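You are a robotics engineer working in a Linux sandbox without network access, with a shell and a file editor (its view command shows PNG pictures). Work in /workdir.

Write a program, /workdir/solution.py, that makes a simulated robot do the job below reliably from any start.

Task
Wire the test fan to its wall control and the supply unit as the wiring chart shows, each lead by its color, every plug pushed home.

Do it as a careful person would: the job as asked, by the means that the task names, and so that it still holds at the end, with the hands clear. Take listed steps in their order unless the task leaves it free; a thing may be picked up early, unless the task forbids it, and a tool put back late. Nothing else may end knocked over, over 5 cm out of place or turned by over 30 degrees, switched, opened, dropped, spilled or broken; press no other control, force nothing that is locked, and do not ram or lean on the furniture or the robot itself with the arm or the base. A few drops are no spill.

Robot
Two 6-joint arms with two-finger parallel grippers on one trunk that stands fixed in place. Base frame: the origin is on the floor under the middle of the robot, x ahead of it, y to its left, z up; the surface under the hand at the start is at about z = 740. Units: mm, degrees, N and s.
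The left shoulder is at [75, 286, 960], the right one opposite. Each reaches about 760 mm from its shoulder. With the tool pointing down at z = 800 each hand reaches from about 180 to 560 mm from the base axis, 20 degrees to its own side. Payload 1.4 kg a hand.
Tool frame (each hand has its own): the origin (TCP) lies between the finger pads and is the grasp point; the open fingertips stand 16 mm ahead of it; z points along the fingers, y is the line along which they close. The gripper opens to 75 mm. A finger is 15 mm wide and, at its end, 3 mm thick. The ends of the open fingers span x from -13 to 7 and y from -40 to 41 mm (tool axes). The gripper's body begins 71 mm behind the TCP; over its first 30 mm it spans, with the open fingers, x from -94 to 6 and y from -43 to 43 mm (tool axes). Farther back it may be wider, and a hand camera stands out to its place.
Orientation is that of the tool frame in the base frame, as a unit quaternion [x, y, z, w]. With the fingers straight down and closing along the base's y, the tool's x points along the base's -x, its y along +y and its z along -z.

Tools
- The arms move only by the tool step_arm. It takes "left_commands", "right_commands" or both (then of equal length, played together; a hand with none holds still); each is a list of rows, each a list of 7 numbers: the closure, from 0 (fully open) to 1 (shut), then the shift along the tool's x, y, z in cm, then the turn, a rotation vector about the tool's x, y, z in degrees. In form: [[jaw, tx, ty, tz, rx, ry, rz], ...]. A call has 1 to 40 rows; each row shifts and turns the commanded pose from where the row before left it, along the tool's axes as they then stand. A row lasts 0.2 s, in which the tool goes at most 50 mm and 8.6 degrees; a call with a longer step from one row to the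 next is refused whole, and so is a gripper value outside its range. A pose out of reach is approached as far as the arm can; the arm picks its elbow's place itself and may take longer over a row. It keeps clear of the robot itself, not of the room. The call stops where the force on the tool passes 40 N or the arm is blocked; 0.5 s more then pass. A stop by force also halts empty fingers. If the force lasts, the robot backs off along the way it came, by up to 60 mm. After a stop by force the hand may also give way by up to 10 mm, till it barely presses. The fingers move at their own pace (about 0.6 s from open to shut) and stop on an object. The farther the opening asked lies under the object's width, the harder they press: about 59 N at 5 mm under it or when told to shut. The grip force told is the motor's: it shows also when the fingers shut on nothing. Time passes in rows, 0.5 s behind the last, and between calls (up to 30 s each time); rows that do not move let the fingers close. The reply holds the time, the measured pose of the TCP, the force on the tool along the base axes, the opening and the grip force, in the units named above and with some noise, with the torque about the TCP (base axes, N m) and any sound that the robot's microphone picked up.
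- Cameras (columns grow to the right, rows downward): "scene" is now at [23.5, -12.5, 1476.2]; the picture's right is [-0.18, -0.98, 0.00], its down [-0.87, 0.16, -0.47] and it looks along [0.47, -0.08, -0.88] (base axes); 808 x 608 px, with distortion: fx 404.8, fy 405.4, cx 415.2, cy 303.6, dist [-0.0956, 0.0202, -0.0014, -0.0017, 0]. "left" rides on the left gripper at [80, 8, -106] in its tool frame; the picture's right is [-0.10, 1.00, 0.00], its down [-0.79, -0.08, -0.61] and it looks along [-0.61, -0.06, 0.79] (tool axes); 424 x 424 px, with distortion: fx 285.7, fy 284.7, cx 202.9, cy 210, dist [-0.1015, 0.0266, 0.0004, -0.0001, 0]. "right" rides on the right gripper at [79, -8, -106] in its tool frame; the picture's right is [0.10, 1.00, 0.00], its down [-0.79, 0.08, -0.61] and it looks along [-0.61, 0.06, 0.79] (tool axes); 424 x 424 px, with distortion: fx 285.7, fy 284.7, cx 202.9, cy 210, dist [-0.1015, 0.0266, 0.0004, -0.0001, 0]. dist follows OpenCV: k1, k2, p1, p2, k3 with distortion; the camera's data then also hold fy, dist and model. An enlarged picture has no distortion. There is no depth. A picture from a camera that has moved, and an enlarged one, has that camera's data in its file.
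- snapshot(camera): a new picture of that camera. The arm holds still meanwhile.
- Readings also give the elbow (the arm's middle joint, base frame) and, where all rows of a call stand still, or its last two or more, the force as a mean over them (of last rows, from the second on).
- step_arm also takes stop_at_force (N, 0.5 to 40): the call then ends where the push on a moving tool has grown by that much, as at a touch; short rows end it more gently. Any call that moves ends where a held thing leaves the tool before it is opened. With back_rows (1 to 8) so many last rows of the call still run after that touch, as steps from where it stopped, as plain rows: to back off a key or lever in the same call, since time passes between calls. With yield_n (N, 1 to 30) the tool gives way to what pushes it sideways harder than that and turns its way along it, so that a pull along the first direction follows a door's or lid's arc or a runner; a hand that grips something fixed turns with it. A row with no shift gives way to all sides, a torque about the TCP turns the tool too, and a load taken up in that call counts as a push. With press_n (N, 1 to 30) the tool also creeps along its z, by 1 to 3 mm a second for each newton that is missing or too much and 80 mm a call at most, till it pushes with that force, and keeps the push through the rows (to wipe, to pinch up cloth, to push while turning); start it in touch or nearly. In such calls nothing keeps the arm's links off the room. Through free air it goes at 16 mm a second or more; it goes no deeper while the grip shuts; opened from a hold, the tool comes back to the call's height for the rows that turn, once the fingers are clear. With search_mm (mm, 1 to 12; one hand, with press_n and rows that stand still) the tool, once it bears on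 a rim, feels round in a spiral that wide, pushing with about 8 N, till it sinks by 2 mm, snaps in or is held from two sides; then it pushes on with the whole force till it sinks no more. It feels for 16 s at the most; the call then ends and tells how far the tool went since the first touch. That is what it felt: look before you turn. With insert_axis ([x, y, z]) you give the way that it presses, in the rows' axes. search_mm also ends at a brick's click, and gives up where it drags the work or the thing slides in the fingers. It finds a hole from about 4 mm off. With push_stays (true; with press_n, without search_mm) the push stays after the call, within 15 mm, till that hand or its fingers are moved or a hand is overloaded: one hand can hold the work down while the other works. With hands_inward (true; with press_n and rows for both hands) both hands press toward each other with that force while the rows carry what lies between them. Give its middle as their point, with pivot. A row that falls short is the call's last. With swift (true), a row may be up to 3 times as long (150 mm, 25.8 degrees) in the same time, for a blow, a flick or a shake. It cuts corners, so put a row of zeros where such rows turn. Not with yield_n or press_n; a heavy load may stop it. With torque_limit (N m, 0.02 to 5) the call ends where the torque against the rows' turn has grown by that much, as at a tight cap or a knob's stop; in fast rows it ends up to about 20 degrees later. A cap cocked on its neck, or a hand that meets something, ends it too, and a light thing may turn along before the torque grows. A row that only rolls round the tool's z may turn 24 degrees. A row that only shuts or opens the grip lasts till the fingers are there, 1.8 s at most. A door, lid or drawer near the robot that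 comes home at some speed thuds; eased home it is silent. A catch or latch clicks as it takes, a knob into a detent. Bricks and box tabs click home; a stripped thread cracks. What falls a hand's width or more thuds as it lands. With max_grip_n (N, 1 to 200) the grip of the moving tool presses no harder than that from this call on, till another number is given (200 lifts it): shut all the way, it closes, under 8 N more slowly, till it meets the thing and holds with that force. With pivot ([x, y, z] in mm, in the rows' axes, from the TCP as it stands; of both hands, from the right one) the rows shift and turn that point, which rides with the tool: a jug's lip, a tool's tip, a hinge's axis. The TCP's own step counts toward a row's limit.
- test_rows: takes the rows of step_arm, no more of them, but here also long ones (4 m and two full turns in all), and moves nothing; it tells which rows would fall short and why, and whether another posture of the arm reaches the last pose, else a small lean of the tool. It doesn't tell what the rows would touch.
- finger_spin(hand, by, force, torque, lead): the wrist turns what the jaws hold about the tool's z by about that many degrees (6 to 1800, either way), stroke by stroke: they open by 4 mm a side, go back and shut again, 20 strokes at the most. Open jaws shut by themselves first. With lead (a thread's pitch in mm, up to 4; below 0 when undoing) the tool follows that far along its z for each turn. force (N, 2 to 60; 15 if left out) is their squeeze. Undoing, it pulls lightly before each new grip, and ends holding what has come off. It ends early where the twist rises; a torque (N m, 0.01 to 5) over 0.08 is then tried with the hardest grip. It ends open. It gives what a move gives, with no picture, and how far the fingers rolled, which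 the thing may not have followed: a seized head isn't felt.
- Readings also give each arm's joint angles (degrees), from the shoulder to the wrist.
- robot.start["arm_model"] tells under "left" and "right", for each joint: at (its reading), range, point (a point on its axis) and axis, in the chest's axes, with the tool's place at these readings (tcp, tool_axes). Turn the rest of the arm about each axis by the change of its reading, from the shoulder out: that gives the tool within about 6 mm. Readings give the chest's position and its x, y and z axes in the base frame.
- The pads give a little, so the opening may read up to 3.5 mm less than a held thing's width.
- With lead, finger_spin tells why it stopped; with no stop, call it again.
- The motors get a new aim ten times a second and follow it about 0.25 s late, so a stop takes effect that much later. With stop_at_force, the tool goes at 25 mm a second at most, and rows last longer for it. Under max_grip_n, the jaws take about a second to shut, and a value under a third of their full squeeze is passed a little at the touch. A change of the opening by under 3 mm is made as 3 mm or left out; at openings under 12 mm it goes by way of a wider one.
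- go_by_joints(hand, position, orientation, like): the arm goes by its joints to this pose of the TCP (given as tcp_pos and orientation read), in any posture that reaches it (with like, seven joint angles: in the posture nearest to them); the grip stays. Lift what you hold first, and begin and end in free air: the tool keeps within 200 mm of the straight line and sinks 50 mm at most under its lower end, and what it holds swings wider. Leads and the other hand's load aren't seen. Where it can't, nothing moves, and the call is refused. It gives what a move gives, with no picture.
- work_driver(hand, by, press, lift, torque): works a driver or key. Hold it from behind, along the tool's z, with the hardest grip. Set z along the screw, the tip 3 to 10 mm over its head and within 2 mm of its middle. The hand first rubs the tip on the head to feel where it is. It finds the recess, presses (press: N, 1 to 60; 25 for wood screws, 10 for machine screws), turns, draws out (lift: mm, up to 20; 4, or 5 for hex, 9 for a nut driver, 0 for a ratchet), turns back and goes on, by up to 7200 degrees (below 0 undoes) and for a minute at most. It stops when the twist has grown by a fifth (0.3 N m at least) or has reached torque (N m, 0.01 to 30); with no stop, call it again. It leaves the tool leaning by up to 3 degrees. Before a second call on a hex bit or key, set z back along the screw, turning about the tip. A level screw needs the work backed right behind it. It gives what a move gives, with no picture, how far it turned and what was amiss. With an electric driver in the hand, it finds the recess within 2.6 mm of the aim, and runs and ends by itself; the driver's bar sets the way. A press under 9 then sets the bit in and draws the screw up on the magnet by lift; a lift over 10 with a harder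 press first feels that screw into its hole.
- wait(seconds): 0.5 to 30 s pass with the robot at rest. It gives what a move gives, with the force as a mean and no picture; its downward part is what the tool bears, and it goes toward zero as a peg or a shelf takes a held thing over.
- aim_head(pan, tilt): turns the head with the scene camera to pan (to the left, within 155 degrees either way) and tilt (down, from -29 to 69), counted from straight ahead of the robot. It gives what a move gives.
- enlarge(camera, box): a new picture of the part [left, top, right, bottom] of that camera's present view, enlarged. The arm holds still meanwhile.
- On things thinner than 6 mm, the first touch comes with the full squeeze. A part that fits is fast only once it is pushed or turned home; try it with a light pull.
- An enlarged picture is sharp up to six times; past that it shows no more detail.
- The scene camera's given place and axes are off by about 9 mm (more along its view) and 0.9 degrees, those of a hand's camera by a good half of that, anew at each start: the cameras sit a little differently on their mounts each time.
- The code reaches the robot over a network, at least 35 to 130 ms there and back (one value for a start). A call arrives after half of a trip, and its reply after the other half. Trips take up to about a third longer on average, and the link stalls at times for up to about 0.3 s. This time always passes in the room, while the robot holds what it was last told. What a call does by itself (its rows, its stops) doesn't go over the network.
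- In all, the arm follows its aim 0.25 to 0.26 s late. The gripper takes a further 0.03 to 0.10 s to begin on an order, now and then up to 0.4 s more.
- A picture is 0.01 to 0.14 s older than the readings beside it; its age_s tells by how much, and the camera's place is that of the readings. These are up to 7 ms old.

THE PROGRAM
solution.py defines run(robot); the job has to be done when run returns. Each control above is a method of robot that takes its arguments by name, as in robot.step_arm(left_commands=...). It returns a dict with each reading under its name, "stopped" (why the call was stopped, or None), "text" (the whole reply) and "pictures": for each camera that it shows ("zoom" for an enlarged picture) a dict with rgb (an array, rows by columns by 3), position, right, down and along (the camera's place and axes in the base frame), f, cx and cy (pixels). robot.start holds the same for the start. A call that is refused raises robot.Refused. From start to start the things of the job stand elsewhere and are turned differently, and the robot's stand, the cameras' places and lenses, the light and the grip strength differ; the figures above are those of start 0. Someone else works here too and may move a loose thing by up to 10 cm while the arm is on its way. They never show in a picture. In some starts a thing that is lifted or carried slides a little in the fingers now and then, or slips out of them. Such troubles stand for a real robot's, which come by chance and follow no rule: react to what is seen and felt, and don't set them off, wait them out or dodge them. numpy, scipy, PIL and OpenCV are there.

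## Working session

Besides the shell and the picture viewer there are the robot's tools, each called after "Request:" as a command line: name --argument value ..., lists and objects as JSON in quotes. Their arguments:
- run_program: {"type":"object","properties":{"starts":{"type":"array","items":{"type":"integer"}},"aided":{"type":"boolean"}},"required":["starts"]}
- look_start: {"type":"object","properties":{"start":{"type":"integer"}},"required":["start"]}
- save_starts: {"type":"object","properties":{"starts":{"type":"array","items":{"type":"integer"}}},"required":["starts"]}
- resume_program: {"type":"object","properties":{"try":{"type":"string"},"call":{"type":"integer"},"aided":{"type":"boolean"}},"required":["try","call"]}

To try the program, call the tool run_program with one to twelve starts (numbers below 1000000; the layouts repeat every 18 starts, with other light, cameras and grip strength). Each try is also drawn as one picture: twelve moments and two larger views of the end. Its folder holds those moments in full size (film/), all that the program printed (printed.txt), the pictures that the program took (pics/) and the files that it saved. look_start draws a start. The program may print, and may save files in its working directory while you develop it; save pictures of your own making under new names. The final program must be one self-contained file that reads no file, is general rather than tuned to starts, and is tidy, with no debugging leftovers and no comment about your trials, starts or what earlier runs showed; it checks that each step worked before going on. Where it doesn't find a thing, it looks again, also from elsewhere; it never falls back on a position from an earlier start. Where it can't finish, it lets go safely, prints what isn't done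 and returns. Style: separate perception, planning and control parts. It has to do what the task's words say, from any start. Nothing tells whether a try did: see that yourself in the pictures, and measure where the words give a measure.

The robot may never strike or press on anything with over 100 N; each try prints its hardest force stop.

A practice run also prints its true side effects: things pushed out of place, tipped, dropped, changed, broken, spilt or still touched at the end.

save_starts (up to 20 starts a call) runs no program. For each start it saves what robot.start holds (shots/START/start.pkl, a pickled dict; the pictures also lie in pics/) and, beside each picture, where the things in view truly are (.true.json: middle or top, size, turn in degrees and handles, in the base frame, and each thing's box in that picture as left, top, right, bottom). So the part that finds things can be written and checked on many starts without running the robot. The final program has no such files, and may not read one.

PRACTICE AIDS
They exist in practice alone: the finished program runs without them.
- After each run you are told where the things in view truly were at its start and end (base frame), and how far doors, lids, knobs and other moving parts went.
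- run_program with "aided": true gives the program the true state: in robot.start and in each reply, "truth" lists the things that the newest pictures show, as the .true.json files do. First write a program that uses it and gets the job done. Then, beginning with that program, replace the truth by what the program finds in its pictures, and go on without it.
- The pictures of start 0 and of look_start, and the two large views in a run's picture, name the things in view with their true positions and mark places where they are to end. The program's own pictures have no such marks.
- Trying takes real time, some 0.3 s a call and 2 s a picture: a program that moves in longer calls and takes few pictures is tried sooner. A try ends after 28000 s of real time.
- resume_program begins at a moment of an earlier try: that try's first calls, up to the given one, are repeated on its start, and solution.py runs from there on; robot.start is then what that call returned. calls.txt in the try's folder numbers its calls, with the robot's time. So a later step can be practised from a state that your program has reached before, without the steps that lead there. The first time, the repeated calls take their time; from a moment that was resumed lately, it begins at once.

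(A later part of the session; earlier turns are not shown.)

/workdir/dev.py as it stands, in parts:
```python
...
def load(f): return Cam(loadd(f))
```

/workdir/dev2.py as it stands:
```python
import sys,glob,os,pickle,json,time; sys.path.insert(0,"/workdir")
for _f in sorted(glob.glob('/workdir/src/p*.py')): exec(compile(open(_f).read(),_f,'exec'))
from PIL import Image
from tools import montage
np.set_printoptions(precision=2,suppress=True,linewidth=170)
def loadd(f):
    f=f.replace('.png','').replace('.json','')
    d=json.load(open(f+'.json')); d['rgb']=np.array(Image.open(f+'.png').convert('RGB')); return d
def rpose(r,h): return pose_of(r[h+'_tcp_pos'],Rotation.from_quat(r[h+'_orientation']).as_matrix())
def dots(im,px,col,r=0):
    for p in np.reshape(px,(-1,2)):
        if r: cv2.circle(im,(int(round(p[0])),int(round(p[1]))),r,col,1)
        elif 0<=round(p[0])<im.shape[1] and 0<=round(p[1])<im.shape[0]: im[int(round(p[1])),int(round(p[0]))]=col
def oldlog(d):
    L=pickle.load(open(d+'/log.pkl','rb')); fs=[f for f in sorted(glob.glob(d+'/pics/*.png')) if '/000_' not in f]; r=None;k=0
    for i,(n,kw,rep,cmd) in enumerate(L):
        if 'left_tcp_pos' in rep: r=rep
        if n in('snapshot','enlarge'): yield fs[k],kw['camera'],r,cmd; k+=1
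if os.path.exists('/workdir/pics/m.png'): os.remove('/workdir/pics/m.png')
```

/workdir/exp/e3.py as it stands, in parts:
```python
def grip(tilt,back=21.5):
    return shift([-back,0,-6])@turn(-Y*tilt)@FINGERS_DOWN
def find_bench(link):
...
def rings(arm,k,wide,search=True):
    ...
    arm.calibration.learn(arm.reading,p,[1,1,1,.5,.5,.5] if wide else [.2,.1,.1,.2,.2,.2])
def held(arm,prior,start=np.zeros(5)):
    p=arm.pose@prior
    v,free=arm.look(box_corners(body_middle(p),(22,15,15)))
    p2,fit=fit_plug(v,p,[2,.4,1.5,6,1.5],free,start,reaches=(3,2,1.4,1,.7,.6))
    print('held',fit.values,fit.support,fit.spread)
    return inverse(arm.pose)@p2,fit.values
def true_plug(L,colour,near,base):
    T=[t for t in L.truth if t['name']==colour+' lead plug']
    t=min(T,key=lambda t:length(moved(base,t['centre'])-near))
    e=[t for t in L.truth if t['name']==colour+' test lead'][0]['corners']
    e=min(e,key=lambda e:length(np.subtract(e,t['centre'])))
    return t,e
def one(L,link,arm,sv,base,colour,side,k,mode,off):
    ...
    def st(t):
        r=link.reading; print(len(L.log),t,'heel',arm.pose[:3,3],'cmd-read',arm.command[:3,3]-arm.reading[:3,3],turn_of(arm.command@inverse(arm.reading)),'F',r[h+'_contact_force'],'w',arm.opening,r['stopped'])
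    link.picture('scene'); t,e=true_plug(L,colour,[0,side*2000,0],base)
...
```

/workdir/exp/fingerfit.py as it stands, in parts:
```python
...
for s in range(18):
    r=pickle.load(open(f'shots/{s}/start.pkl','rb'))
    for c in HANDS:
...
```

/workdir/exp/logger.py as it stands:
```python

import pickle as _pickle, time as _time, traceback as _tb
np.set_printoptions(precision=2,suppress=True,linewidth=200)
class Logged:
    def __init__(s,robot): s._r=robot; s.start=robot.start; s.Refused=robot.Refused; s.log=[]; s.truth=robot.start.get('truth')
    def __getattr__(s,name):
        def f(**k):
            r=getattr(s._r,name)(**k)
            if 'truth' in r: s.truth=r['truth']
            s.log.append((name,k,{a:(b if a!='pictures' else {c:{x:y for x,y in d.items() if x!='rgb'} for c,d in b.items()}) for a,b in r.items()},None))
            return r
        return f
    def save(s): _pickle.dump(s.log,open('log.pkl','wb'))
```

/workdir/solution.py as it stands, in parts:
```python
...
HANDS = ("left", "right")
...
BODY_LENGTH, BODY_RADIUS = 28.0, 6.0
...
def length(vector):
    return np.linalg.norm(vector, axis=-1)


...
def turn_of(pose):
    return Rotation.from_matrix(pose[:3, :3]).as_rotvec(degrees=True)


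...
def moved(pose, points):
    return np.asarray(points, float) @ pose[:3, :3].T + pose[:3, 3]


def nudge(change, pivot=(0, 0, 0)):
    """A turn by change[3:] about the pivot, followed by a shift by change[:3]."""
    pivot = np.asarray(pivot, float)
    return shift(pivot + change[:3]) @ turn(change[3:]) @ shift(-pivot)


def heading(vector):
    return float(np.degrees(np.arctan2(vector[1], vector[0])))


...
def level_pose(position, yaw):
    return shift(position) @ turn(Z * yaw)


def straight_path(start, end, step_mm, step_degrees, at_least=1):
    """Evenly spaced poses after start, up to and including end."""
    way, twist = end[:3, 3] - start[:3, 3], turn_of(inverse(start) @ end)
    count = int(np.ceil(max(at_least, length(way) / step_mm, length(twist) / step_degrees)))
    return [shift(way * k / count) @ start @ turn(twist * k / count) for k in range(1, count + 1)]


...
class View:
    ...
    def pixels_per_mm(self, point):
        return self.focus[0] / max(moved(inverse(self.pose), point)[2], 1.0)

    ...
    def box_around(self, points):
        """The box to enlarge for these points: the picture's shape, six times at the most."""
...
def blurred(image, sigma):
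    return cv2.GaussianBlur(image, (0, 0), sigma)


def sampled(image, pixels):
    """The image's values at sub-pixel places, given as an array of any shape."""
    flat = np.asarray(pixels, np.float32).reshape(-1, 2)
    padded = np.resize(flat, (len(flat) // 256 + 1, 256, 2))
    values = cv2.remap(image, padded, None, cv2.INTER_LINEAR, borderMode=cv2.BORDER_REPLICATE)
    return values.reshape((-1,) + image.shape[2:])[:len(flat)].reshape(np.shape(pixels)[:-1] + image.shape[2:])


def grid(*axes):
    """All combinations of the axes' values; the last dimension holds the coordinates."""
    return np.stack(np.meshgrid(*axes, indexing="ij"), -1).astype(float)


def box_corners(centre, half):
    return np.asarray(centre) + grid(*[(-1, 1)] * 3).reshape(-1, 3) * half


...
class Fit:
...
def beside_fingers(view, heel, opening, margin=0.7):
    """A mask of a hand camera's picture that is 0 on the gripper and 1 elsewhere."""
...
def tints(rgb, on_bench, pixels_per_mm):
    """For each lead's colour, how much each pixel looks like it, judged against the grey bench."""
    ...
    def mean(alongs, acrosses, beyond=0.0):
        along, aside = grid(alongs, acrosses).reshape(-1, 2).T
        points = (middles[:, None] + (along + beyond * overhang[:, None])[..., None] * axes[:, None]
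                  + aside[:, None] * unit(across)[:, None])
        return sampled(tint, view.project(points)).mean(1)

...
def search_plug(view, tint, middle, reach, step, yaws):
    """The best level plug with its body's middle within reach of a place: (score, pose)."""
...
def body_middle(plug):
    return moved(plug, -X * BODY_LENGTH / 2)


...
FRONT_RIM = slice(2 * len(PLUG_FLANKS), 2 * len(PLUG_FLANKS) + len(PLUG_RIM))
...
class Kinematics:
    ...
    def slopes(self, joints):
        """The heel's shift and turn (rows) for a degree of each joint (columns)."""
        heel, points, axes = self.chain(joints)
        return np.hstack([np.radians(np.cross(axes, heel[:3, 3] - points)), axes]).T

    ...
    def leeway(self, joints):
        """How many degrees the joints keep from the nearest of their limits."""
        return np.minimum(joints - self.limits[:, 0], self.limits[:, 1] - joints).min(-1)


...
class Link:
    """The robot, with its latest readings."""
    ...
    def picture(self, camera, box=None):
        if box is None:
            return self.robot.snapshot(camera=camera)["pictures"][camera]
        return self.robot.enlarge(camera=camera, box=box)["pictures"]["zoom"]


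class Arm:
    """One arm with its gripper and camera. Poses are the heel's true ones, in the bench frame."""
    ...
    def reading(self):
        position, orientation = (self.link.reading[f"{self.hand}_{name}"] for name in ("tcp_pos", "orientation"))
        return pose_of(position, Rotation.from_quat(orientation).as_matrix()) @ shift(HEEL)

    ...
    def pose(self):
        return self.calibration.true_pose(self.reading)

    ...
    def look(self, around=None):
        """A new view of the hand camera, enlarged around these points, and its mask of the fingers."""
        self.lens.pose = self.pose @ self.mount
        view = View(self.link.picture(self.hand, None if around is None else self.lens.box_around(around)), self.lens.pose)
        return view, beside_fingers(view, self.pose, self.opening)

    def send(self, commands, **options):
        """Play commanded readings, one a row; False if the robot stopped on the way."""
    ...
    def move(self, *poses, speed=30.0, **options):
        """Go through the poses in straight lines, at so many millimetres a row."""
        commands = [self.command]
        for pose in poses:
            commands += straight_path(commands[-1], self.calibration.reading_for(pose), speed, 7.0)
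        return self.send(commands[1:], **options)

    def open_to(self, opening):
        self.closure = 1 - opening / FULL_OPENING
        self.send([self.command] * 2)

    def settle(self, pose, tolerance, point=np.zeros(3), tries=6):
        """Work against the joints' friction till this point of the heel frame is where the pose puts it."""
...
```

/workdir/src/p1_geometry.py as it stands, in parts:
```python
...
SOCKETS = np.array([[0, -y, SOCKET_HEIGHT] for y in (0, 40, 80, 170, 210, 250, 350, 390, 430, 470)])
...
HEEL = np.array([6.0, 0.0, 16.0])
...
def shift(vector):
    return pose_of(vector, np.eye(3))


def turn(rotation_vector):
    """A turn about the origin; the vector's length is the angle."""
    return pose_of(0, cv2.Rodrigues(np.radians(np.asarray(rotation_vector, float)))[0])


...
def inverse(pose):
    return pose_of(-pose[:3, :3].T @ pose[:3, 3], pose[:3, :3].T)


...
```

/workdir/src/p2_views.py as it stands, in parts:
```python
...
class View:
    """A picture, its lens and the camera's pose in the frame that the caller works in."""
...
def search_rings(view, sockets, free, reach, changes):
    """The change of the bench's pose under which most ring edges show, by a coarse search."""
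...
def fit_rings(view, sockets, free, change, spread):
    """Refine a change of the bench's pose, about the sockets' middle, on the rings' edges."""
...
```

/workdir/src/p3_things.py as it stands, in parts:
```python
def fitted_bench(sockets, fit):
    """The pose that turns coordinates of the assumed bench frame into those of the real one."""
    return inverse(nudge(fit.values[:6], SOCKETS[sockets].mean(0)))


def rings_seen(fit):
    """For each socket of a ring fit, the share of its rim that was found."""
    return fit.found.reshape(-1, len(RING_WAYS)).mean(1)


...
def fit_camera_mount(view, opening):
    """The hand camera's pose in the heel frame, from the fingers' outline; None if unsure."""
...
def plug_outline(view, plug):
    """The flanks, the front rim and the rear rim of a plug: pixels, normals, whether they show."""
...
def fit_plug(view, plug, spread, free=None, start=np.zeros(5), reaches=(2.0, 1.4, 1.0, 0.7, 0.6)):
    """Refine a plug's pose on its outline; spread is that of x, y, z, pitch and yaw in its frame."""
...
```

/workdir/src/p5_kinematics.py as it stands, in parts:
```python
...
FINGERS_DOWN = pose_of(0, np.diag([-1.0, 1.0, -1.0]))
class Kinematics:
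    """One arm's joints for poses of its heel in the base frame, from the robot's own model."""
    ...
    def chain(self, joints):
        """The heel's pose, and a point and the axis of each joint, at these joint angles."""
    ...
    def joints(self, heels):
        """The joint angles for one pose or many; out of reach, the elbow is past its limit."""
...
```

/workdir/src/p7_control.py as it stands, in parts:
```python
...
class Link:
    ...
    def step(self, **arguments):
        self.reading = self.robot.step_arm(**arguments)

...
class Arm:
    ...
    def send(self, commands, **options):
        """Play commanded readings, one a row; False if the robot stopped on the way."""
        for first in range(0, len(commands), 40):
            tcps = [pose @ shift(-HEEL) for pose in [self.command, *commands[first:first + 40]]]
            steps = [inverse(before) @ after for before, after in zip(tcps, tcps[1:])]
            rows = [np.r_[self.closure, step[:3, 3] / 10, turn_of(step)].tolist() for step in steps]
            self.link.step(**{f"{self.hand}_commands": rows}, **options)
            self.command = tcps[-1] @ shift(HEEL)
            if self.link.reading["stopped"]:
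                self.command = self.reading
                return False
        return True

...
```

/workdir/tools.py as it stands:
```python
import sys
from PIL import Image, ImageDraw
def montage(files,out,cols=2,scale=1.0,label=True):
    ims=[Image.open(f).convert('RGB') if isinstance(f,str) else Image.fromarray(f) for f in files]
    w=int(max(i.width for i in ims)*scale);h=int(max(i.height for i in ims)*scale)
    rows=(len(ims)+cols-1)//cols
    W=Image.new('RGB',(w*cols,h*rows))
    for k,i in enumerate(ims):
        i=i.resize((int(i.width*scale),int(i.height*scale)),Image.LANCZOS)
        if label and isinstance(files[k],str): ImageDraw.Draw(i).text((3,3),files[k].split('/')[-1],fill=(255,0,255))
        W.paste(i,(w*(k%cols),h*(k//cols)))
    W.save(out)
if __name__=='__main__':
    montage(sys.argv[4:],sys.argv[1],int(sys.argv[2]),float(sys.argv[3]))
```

View /workdir/pics/m.png

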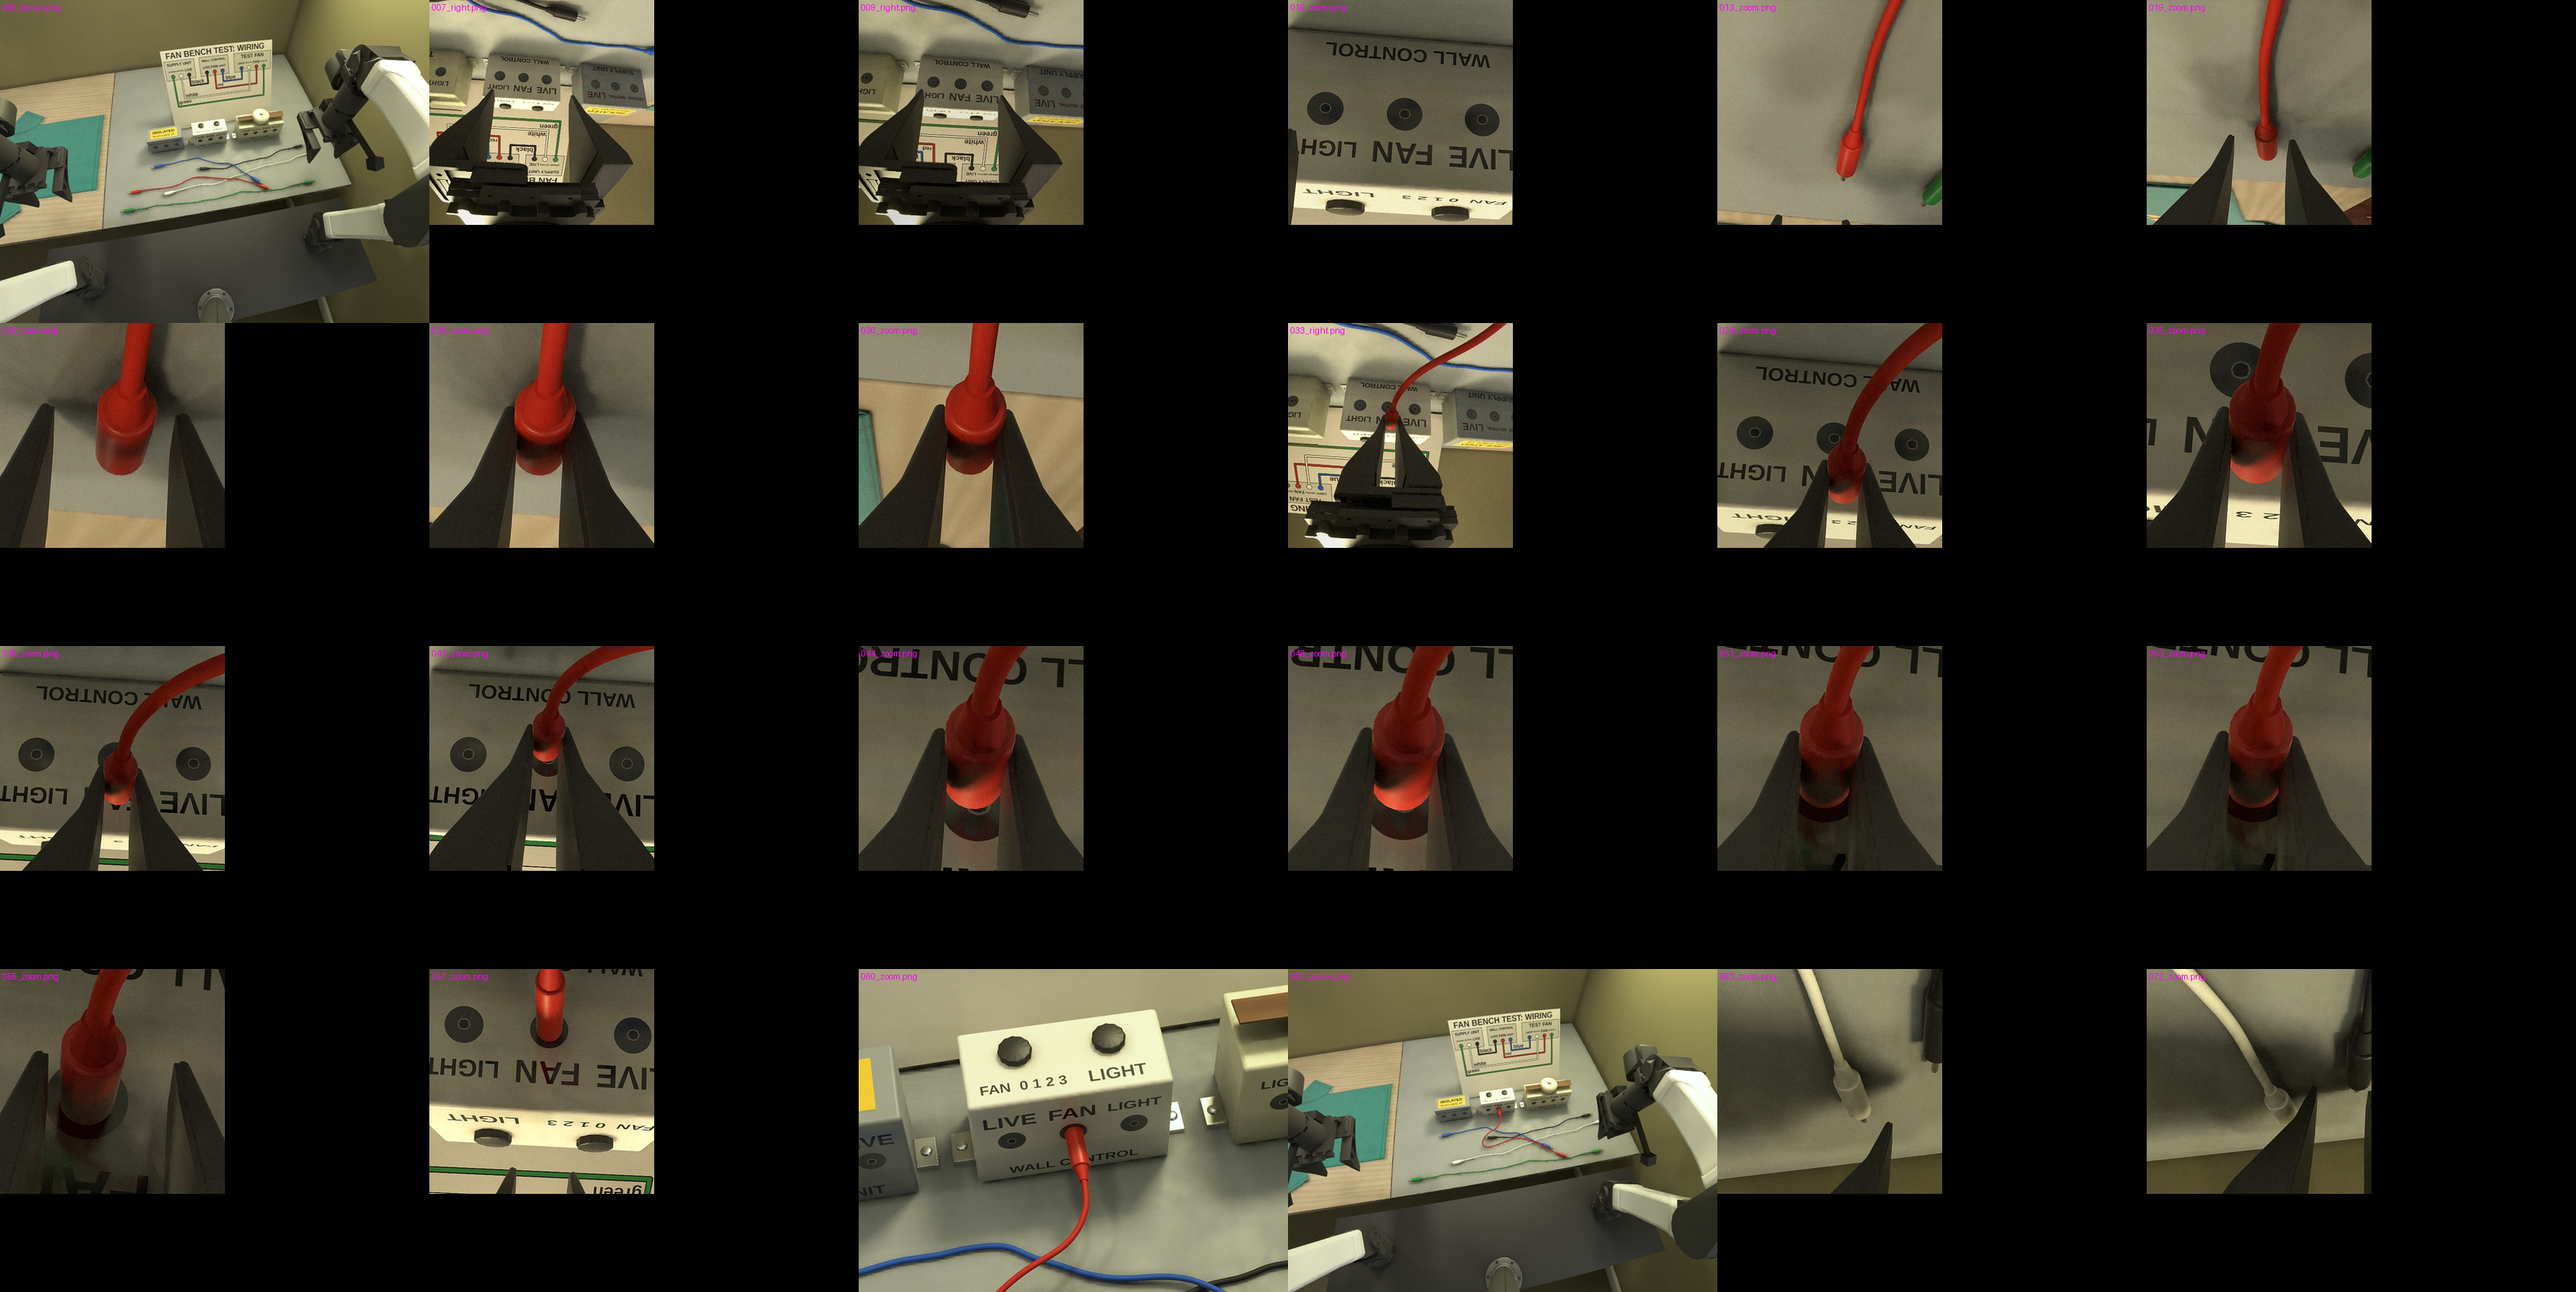

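```bash
cd /workdir; cat > /tmp/t1.py <<'E'
exec(open('dev2.py').read())
def replay(d,s,h,upto=999):
    st=pickle.load(open(f'shots/{s}/start.pkl','rb')); K=Kinematics(st,h); cmd=rpose(st,h)
    for i,(n,kw,r,_) in enumerate(pickle.load(open(d+'/log.pkl','rb'))[:upto]):
        if n=='step_arm' and h+'_commands' in kw:
            for row in kw[h+'_commands']: cmd=cmd@shift(np.array(row[1:4])*10)@turn(row[4:])
            p=rpose(r,h); q=K.joints(p@shift(HEEL)); qc=K.joints(cmd@shift(HEEL)); _,P,A=K.chain(q)
            F=np.array(r[h+'_contact_force']);M=np.array(r[h+'_moment'])
            tau=np.cross(A,p[:3,3]-P)@F/1000+A@M
            yield i+1,qc-q,-tau,F
for d,s,h,u in(('runs/005_start0',0,'left',999),('runs/006_start0',0,'left',999),('runs/006_start0',0,'right',999),('runs/006_start14',14,'right',999),('runs/007_start0',0,'right',42)):
    R=list(replay(d,s,h,u)); D=np.array([r[1] for r in R]);T=np.array([r[2] for r in R])
    print(d,h,np.array([np.polyfit(D[:,j],T[:,j],1)[0]*57.3 for j in range(6)]),np.array([np.corrcoef(D[:,j],T[:,j])[0,1] for j in range(6)]),T.std(0))
    if '005' in d:
        for r in R[2:11]: print(*r)
R=list(replay('runs/007_start0',0,'right'))
for r in R:
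    if 99<=r[0]<=118: print(*r)
L=pickle.load(open('runs/007_start0/log.pkl','rb')); print([k for k in L[42][2]]); print(L[42][2].get('heard'))
E
python3 /tmp/t1.py
```

```text
runs/005_start0 left [ 9.   64.47 63.39  5.99 -3.33  4.06] [ 0.1   0.92  0.43  0.12 -0.07  0.39] [0.19 0.85 0.92 0.65 0.12 0.08]
7 [-0.15  0.98 -0.33  0.22  0.42  1.94] [-0.02  0.34  0.13 -0.1  -0.05  0.05] [-0.1  0.1  1.4]
8 [-0.05  1.05 -0.27 -0.01  0.47  2.03] [ 0.18 -0.01 -0.23 -0.19 -0.08  0.04] [-0.4  0.8  0.5]
9 [ 0.05  1.1  -0.32  0.29  0.44  2.11] [-0.25  0.13 -0.28 -0.32  0.2   0.05] [-1.4 -0.6  1.3]
10 [-0.09  1.11 -0.28  0.07  0.41  2.01] [ 0.04  0.7   0.17 -0.25 -0.01  0.06] [-0.4  0.3  3. ]
11 [-0.04  1.79 -0.17 -0.59  0.46  2.01] [ 0.05  1.03  0.   -0.54 -0.01  0.04] [-1.5  0.4  4.9]
12 [-0.08  2.36  0.   -1.34  0.44  2.05] [ 0.21  1.67  0.14 -0.76 -0.19  0.06] [-1.8  1.1  7.6]
13 [-0.05  3.04  0.07 -2.05  0.44  2.18] [ 0.23  2.56  0.4  -1.1  -0.23  0.09] [-2.2  1.1 11.5]
16 [-0.13  1.71 -0.1  -0.69  0.4   2.15] [-0.18  1.12  0.97  0.18  0.07 -0.03] [ 1.  -1.   3.2]
17 [-0.12  1.48 -0.11 -1.22  0.41  1.97] [-0.37  0.96  0.96  0.22  0.19  0.05] [ 1.1 -1.5  2.6]
runs/006_start0 left [  1.36 -46.24 126.94 -92.27   1.74  15.18] [ 0.01 -0.58  0.7  -0.45  0.03  0.35] [0.47 0.73 1.82 1.3  0.19 0.19]
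runs/006_start0 right [12.74 -5.16 82.24  7.82 -6.27  4.98] [ 0.21 -0.07  0.41  0.09 -0.29  0.26] [0.24 0.42 1.22 0.79 0.12 0.1 ]
runs/006_start14 right [ 25.61  -8.36 126.51 -51.03  -1.6    9.5 ] [ 0.36 -0.1   0.61 -0.4  -0.07  0.45] [0.25 0.53 1.23 0.77 0.13 0.1 ]
runs/007_start0 right [20.04 36.34 50.16  1.48 -8.85  7.25] [ 0.19  0.48  0.35  0.02 -0.19  0.23] [0.35 0.7  1.13 0.79 0.16 0.12]
99 [ 1.94 -8.02 13.19 -5.7   0.96  1.27] [ 0.01 -0.97 -2.06 -1.02  0.04  0.04] [-4.8 -0.7 -0.7]
101 [ 1.87 -7.67 13.15 -6.65  0.88  1.19] [ 0.13 -1.6  -3.36 -1.7  -0.05  0.05] [-7.7 -1.2 -1.1]
102 [ 1.74 -7.32 12.77 -6.9   0.72  1.11] [-0.27 -0.25 -2.03 -1.06  0.1  -0.02] [-6.7 -0.1  1.7]
103 [ 1.63 -7.01 12.74 -7.82  0.63  1.01] [-0.39 -1.22 -3.47 -1.85  0.11  0.03] [-9.2 -0.1  0.5]
105 [ 1.59 -6.8  12.82 -8.82  0.78  1.12] [-0.65 -1.3  -3.77 -2.01  0.19 -0.02] [-10.2   0.5   0.6]
106 [ 1.59 -6.95 12.84 -9.39  0.97  1.01] [-0.33 -0.78 -3.06 -1.66  0.12  0.04] [-8.9 -0.3  1.4]
107 [ 1.53 -7.02 12.71 -9.83  0.95  1.06] [-0.49 -0.79 -3.   -1.65  0.14  0.02] [-8.7  0.2  1.4]
109 [  1.53  -7.02  12.7  -10.43   1.02   1.01] [-0.73 -1.31 -3.82 -1.85  0.24 -0.07] [-10.8   0.6  -0.1]
110 [  1.39  -6.81  12.49 -11.07   0.9    0.89] [-0.7  -0.54 -4.85 -2.35 -0.01 -0.02] [-16.8   0.1   3.1]
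111 [  1.23  -6.51  12.36 -11.88   0.74   0.65] [-0.49  0.13 -4.36 -2.03 -0.09 -0.04] [-17.   -0.4   4.2]
113 [  1.15  -6.11  12.23 -12.9    0.71   0.67] [-0.82  0.34 -4.42 -2.17  0.01 -0.09] [-17.8   0.4   5.1]
114 [  1.05  -5.88  12.31 -14.05   0.64   0.56] [-1.16  0.35 -4.88 -2.54  0.11 -0.13] [-19.5   1.1   5.9]
115 [  0.97  -5.59  12.11 -14.74   0.63   0.34] [-1.04  0.89 -5.09 -2.63  0.   -0.12] [-21.9   0.6   7.4]
117 [  1.27  -5.11  13.71 -12.4    1.16   1.5 ] [-1.45  2.62 -1.66 -1.11  0.45  0.02] [-13.2   1.7  10.5]
118 [  1.33  -5.1   13.69 -12.35   1.34   1.62] [-0.69  2.61 -1.37 -0.94  0.14  0.08] [-11.9   0.1  10.1]
['stopped', 'text', 'clock', 'left_tcp_pos', 'left_orientation', 'left_contact_force', 'left_mean force', 'left_moment', 'left_width', 'left_grip_force', 'left_joint angles', 'left_elbow', 'right_tcp_pos', 'right_orientation', 'right_contact_force', 'right_mean force', 'right_moment', 'right_width', 'right_grip_force', 'right_joint angles', 'right_elbow', "right joints allow a turn about the tool's z of", 'the right tool went since the first touch', 'chest position', 'chest axes', 'head pan, tilt', 'heard', 'truth', 'pictures']
snap
```

```bash
cd /workdir; cat >> dev2.py <<'E'
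def mount_of(s,h):
    st=pickle.load(open(f'/workdir/shots/{s}/start.pkl','rb'))
    v=View(st['pictures'][h]); v.pose=inverse(rpose(st,h)@shift(HEEL))@v.given_pose
    return fit_camera_mount(v,st[h+'_width'])
def up(v,k=2,gain=1):
    return cv2.resize(np.clip(v.rgb*float(gain),0,255).astype(np.uint8),None,fx=k,fy=k,interpolation=cv2.INTER_CUBIC)
E
cat > /tmp/t1.py <<'E'
exec(open('dev2.py').read())
M=mount_of(0,'right'); print(M[:3,3])
G=shift([-21.5,0,-6])@turn(-Y*38)@FINGERS_DOWN
ims=[]
d='runs/007_start0/pics/'
R={f[-12:-9]:r for f,c,r,_ in oldlog('runs/007_start0')}
v=View(loadd(d+'057_zoom')); heel=shift((8,-208,111))@turn(-Y*48)@FINGERS_DOWN; v.pose=heel@M
one=np.ones((424,424),np.float32); S=[3,4,5]
c=search_rings(v,S,one,25,[np.r_[x,0,0,a,0,0] for x in np.arange(-14,15,3.5) for a in np.arange(-5,5.1,1.25)]); fit=fit_rings(v,S,one,c,[20,20,20,5,5,5]); print(fit.values,rings_seen(fit))
v.pose=fitted_bench(S,fit)@v.pose
p,fit=fit_plug(v,shift(SOCKETS[4]),[5,.1,.1,3,3],reaches=(3,2,1.4,1,.7,.6)); print('seated',p[:3,3],fit.values,fit.support,fit.spread)
im=up(v,2,1.3); dots(im,plug_outline(v,p)[0][fit.used]*2+.5,(0,255,0));dots(im,plug_outline(v,shift(SOCKETS[4]))[0][fit.used]*2+.5,(0,255,255)); ims.append(im[:424,212:636].repeat(2,0).repeat(2,1))
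for n,st in(('026',[0,2.5,0,0,0]),('028',[0]*5),('044',[0]*5),('053',[0]*5),('055',[0,-2.5,0,0,0])):
    v=View(loadd(d+n+'_zoom')); v.pose=G@M
    p,fit=fit_plug(v,np.eye(4),[5,3,3,6,3],None,np.array(st,float),reaches=(3,2,2,1.4,1,.7,.6,.4)); print(n,fit.values,fit.support,fit.spread)
    im=up(v,2,1.5); dots(im,plug_outline(v,p)[0][fit.used]*2+.5,(0,255,0),1); ims.append(im)
montage(ims,'pics/m.png',3,.7)
E
python3 /tmp/t1.py
```

```text
[  73.99   -3.21 -127.62]
[ 0.75  1.    1.63 -0.73  0.36  1.52  0.05] [1.   0.86 1.  ]
seated [  -0.59 -210.07   44.21] [-0.59 -0.14 -0.   -0.61  0.22] 0.7777777777777778 [0.15 0.03 0.1  0.17 0.13]
026 [-2.53  2.42 -0.92  3.97  0.51] 0.7702702702702703 [0.45 0.02 0.14 0.13 0.09]
028 [-1.86  0.32 -1.24  3.26  0.13] 0.5945945945945946 [0.61 0.03 0.19 0.14 0.11]
044 [-1.1   0.29 -1.15  4.19 -0.02] 0.581081081081081 [0.57 0.03 0.18 0.16 0.12]
053 [ 0.03  0.35 -1.3   2.02 -0.25] 0.6081081081081081 [0.74 0.03 0.22 0.14 0.11]
055 [ 2.15 -4.02 -0.52 -0.15 -1.87] 0.5945945945945946 [0.53 0.02 0.16 0.18 0.12]
```

View /workdir/pics/m.png

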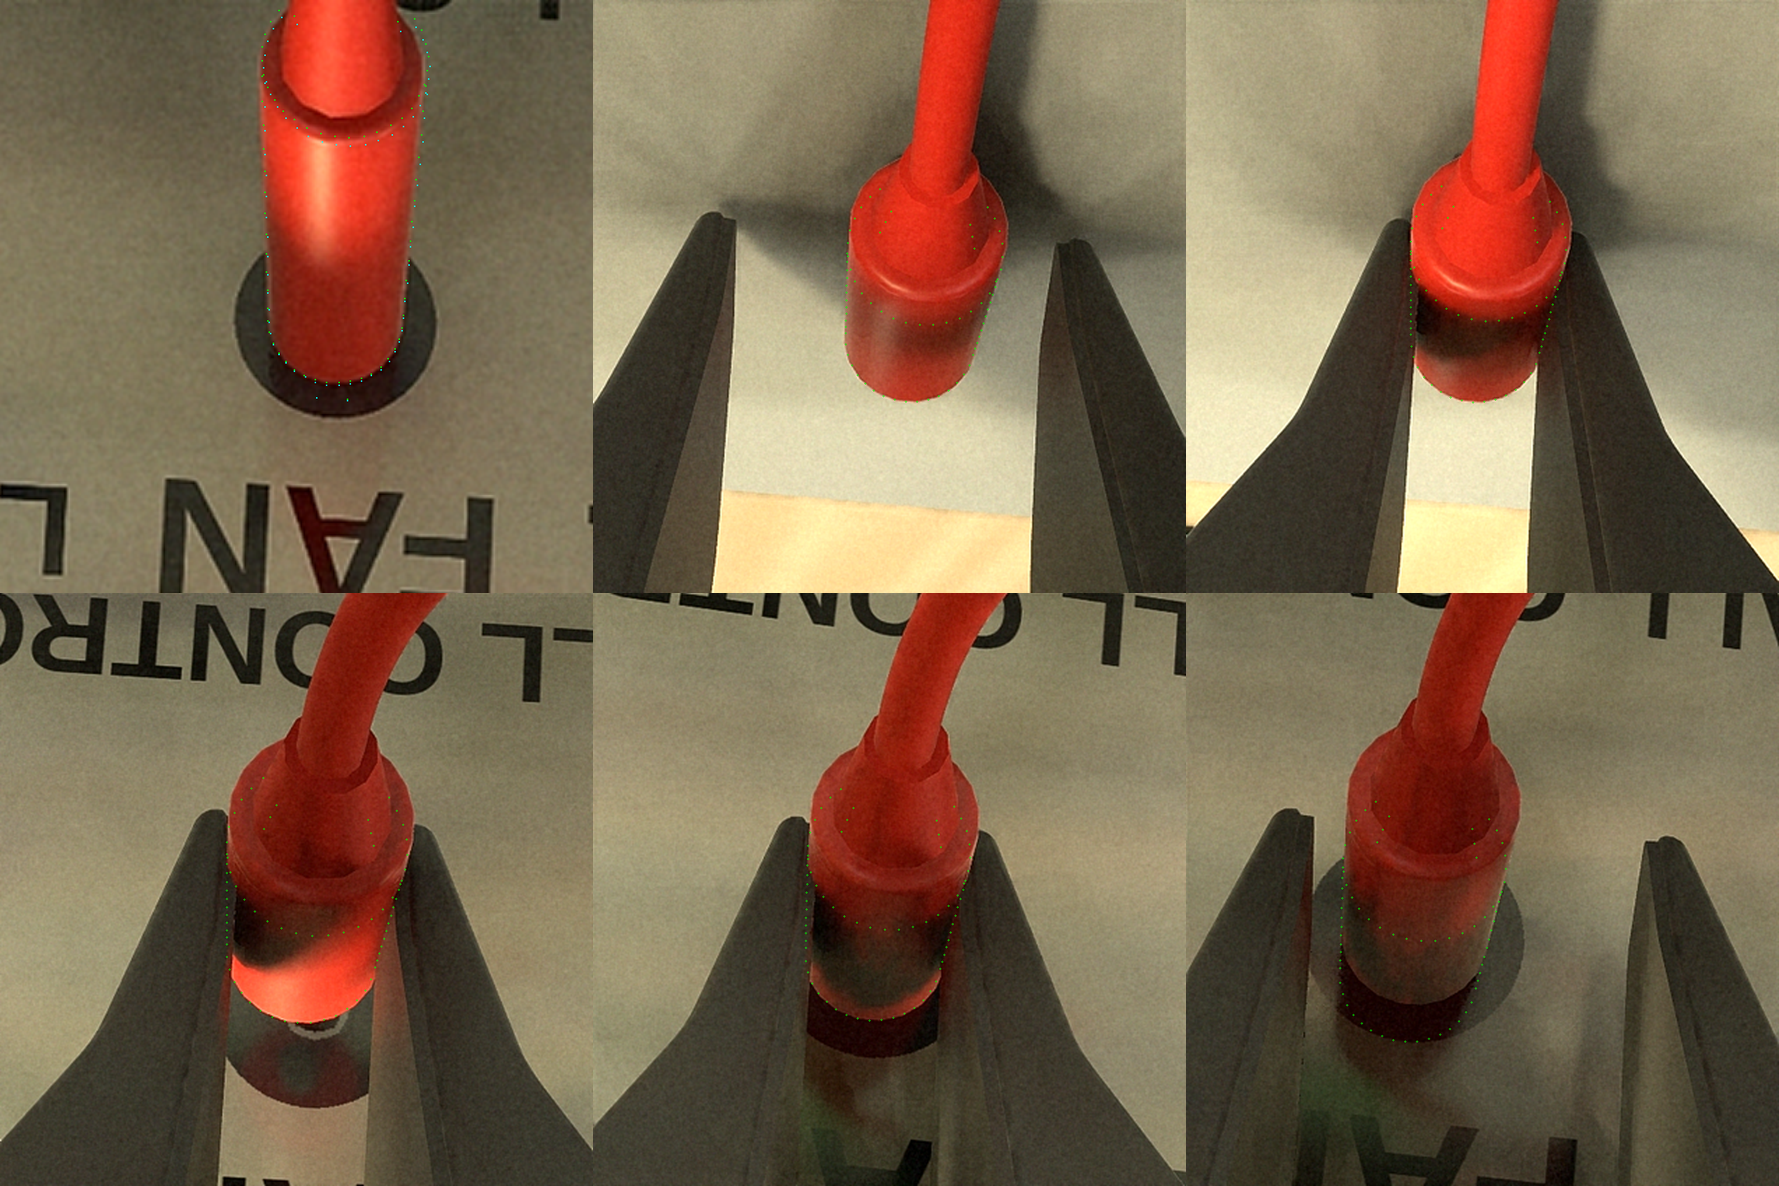

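```bash
cd /workdir
python3 - <<'E'
s=open('exp/e3.py').read()
a=s.index('def held'); b=s.index('def true_plug'); c=s.index('def one')
held='''def held(arm,prior,wide=True):
    p=arm.pose@prior
    v,free=arm.look(box_corners(body_middle(p),(22,15,15)))
    free=beside_fingers(v,arm.pose,arm.opening,0.2)
    def posed(x): return p@nudge(np.r_[x[:3],0,x[3:]],-X*BODY_LENGTH*.7)
    px,n,sh=plug_outline(v,p); D=np.array([plug_outline(v,posed(e))[0]-px for e in np.eye(5)])
    T=grid(np.arange(-6,6.1,.5),[-.4,0,.4] if arm.opening<15 else np.arange(-5,5.1,.4),np.arange(-2,2.1,1) if arm.opening<15 else [0],np.arange(-6,6.1,.5),[0]).reshape(-1,5)
    P=(px+np.einsum('tk,kpd->tpd',T,D)).astype(np.float32); im=blurred(v.log,1.2); im=im+1.5*(im-im.mean(2,keepdims=True))
    e=length(sampled(im,P+2*n)-sampled(im,P-2*n)); t=length(sampled(im,P+2*n[:,::-1]*(1,-1))-sampled(im,P-2*n[:,::-1]*(1,-1)))
    sc=((e-t)/(e+t+.1)-.15)*sh*sampled(free,P); sc[:,:FRONT_RIM.start]*=(arm.opening>15)
    sc=sc.sum(1)-.5*((T/[3,9,1,4,1])**2).sum(1)
    p2,fit=fit_plug(v,p,[3,.4 if arm.opening<15 else 5,1,6,1.5],free,T[sc.argmax()],reaches=(.6,.4,.4))
    print('held',T[sc.argmax()],fit.values,'%.2f'%fit.support)
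    return inverse(arm.pose)@p2
'''
rest='''STIFF=np.radians([80,80,80,10,10,10])*1000
TILT=38
def one(L,link,arm,sv,base,colour,plug,k,off):
    h=arm.hand
    def st(t):
        r=link.reading; print(len(L.log),t,'heel',arm.pose[:3,3],'lag',arm.command[:3,3]-arm.reading[:3,3],'F',r[h+'_contact_force'],'w',arm.opening,r['stopped'] or '',r.get('heard',''))
    G=grip(TILT); lookpose=shift(SOCKETS[k]+(-45,0,45))@G
    arm.closure=1-26/75
    if not arm.calibration.steady.any():
        arm.move(shift((-20,0,60))@lookpose,shift((-20,0,25))@lookpose); rings(arm,k,True); arm.move(lookpose); rings(arm,k,True)
    arm.move(shift(Z*150)@plug@G,shift(Z*50)@plug@G)
    for hh in(12,None):
        v,free=arm.look(box_corners(body_middle(plug),(50,50,20)))
        T=tints(v.rgb,free>.5,v.pixels_per_mm(plug[:3,3]))
        s,p=search_plug(v,T[colour],body_middle(plug),30 if hh else 14,1.5,heading(plug[:3,0])+np.arange(-6,7,3))
        p,fit=fit_plug(v,p,[4,3,3,.5,5],free); print('plug',s,p[:3,3]-plug[:3,3],heading(p[:3,0]),fit.support); plug=level_pose(p[:3,3],heading(p[:3,0]))
        if hh: arm.move(shift(Z*hh)@plug@G); arm.settle(shift(Z*hh)@plug@G,1.5)
    arm.settle(shift(Z*4)@plug@G,1)
    arm.send(straight_path(arm.command,shift(-Z*11)@arm.command,2,1)); st('down')
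    held(arm,inverse(G))
    arm.open_to(0); st('shut'); held(arm,inverse(G))
    arm.move(shift(Z*70)@plug@G,speed=15); held(arm,inverse(G))
    if arm.opening<9: arm.open_to(26); arm.move(PARK[h]); return
    arm.move(shift(Z*130)@plug@G,shift((-20,0,50))@lookpose,lookpose); rings(arm,k,True); H=held(arm,inverse(G))
    tip=moved(H,X*14)
    def at(gap): return shift(SOCKETS[k]+(-14-gap,*off))@inverse(H)
    arm.move(at(12)); rings(arm,k,False); H=held(arm,inverse(G)); tip=moved(H,X*14)
    arm.settle(at(6),[2,.7,.7],tip); rings(arm,k,False,False)
    def tp(t):
        r=link.reading; p=arm.pose@H; print(len(L.log),t,'tip',moved(p,X*14)-SOCKETS[k],turn_of(p),'F',r[h+'_contact_force'],'w',arm.opening,r['stopped'] or '',r.get('heard',''))
    def tr():
        S=[j for j in range(10) if abs(SOCKETS[j,1]-SOCKETS[k,1])<85 and j!=k]
        v,free=arm.look(box_corners(SOCKETS[k],(1,55,15)))
        try: t,e=true_plug(L,colour,SOCKETS[k],base); print('        TRUE',t['centre'],e,t['tilt'])
        except Exception: pass
    arm.settle(at(3),[2,.5,.5],tip); tp('ready'); tr()
    for i in range(6):
        arm.send(straight_path(arm.command,shift(arm.reading[:3,:3]@H[:3,0]*2)@arm.command,1,1)); tp('slide'); tr()
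    K=arm.kinematics; q0=K.joints(arm.command); r0=arm.reading
    J=K.slopes(K.joints(r0)); ax=r0[:3,:3]@H[:3,0]
    lead=(np.degrees(J[:3].T@ax)+J[3:].T@np.cross(r0[:3,:3]@H[:3,3],ax))/STIFF
    for F in range(2,29,2):
        arm.send(straight_path(arm.command,K.chain(q0+lead*F)[0],8,3,2)); tp('push%d'%F); heard=link.reading.get('heard'); tr()
        if heard or link.reading['stopped'] or length(turn_of(arm.pose@H))>8: break
    arm.send(straight_path(arm.command,arm.reading,20,5,2)); tp('rest'); held(arm,inverse(G))
    arm.open_to(26); tp('open')
    arm.move(shift((-30,0,50))@arm.pose,speed=15); tr()
    arm.move(shift((-20,0,60))@arm.pose,PARK[h])
PARK={}
WIRING='green white black black red blue blue white red green'.split()
def run(robot):
    L=Logged(robot); link=Link(L); arms={h:Arm(link,h) for h in HANDS}
    try:
        for h,s in(('right',-1),('left',1)):
            a=arms[h]; a.mount=fit_camera_mount(a.lens,a.opening); PARK[h]=shift((230,s*320,1000))@FINGERS_DOWN; a.move(PARK[h])
        base,sv=find_bench(link); print(inverse(base)[:3,3])
        for h in HANDS: arms[h].calibration.base=base; PARK[h]=base@PARK[h]
        for colour in('black','white','green','blue'):
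            link.picture('scene'); opts=[]
            for yy in(-30,-470): link.picture('scene',sv.box_around(box_corners((-120,yy,0),(160,250,1))))
            link.picture('scene')
            for side in(1,-1):
                t,e=true_plug(L,colour,[0,side*2000,0],base); c=moved(base,t['centre']); c[2]=6
                plug=level_pose(c,heading(np.subtract(t['centre'],e)))@shift(X*12)
                if max(c[0],moved(plug,-X*150)[0])>-60 or c[1]<-630 or c[0]<-260: continue
                for h in HANDS:
                    for k in range(10):
                        K=arms[h].kinematics
                        if WIRING[k]==colour: opts.append((min(K.leeway(K.joints(inverse(base)@p@grip(TILT))) for p in(plug,shift(Z*150)@plug,shift(SOCKETS[k]+(30,0,0)))),h,k,plug))
            opts=[o for o in opts if abs(o[0]-11.76)>.1]
            if not opts: continue
            m,h,k,plug=max(opts,key=lambda o:o[0]); print('=====',colour,m,h,k,plug[:3,3])
            if m>5: one(L,link,arms[h],sv,base,colour,plug,k,(0,0))
    except Exception: _tb.print_exc()
    L.save(); print('\\n'*3000)
'''
open('exp/e4.py','w').write(s[:a]+held+s[b:c]+rest)
E
cat src/p*.py exp/logger.py exp/e4.py > solution.py; python3 -c "import ast;ast.parse(open('solution.py').read())"
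```

```text
(no output)
```

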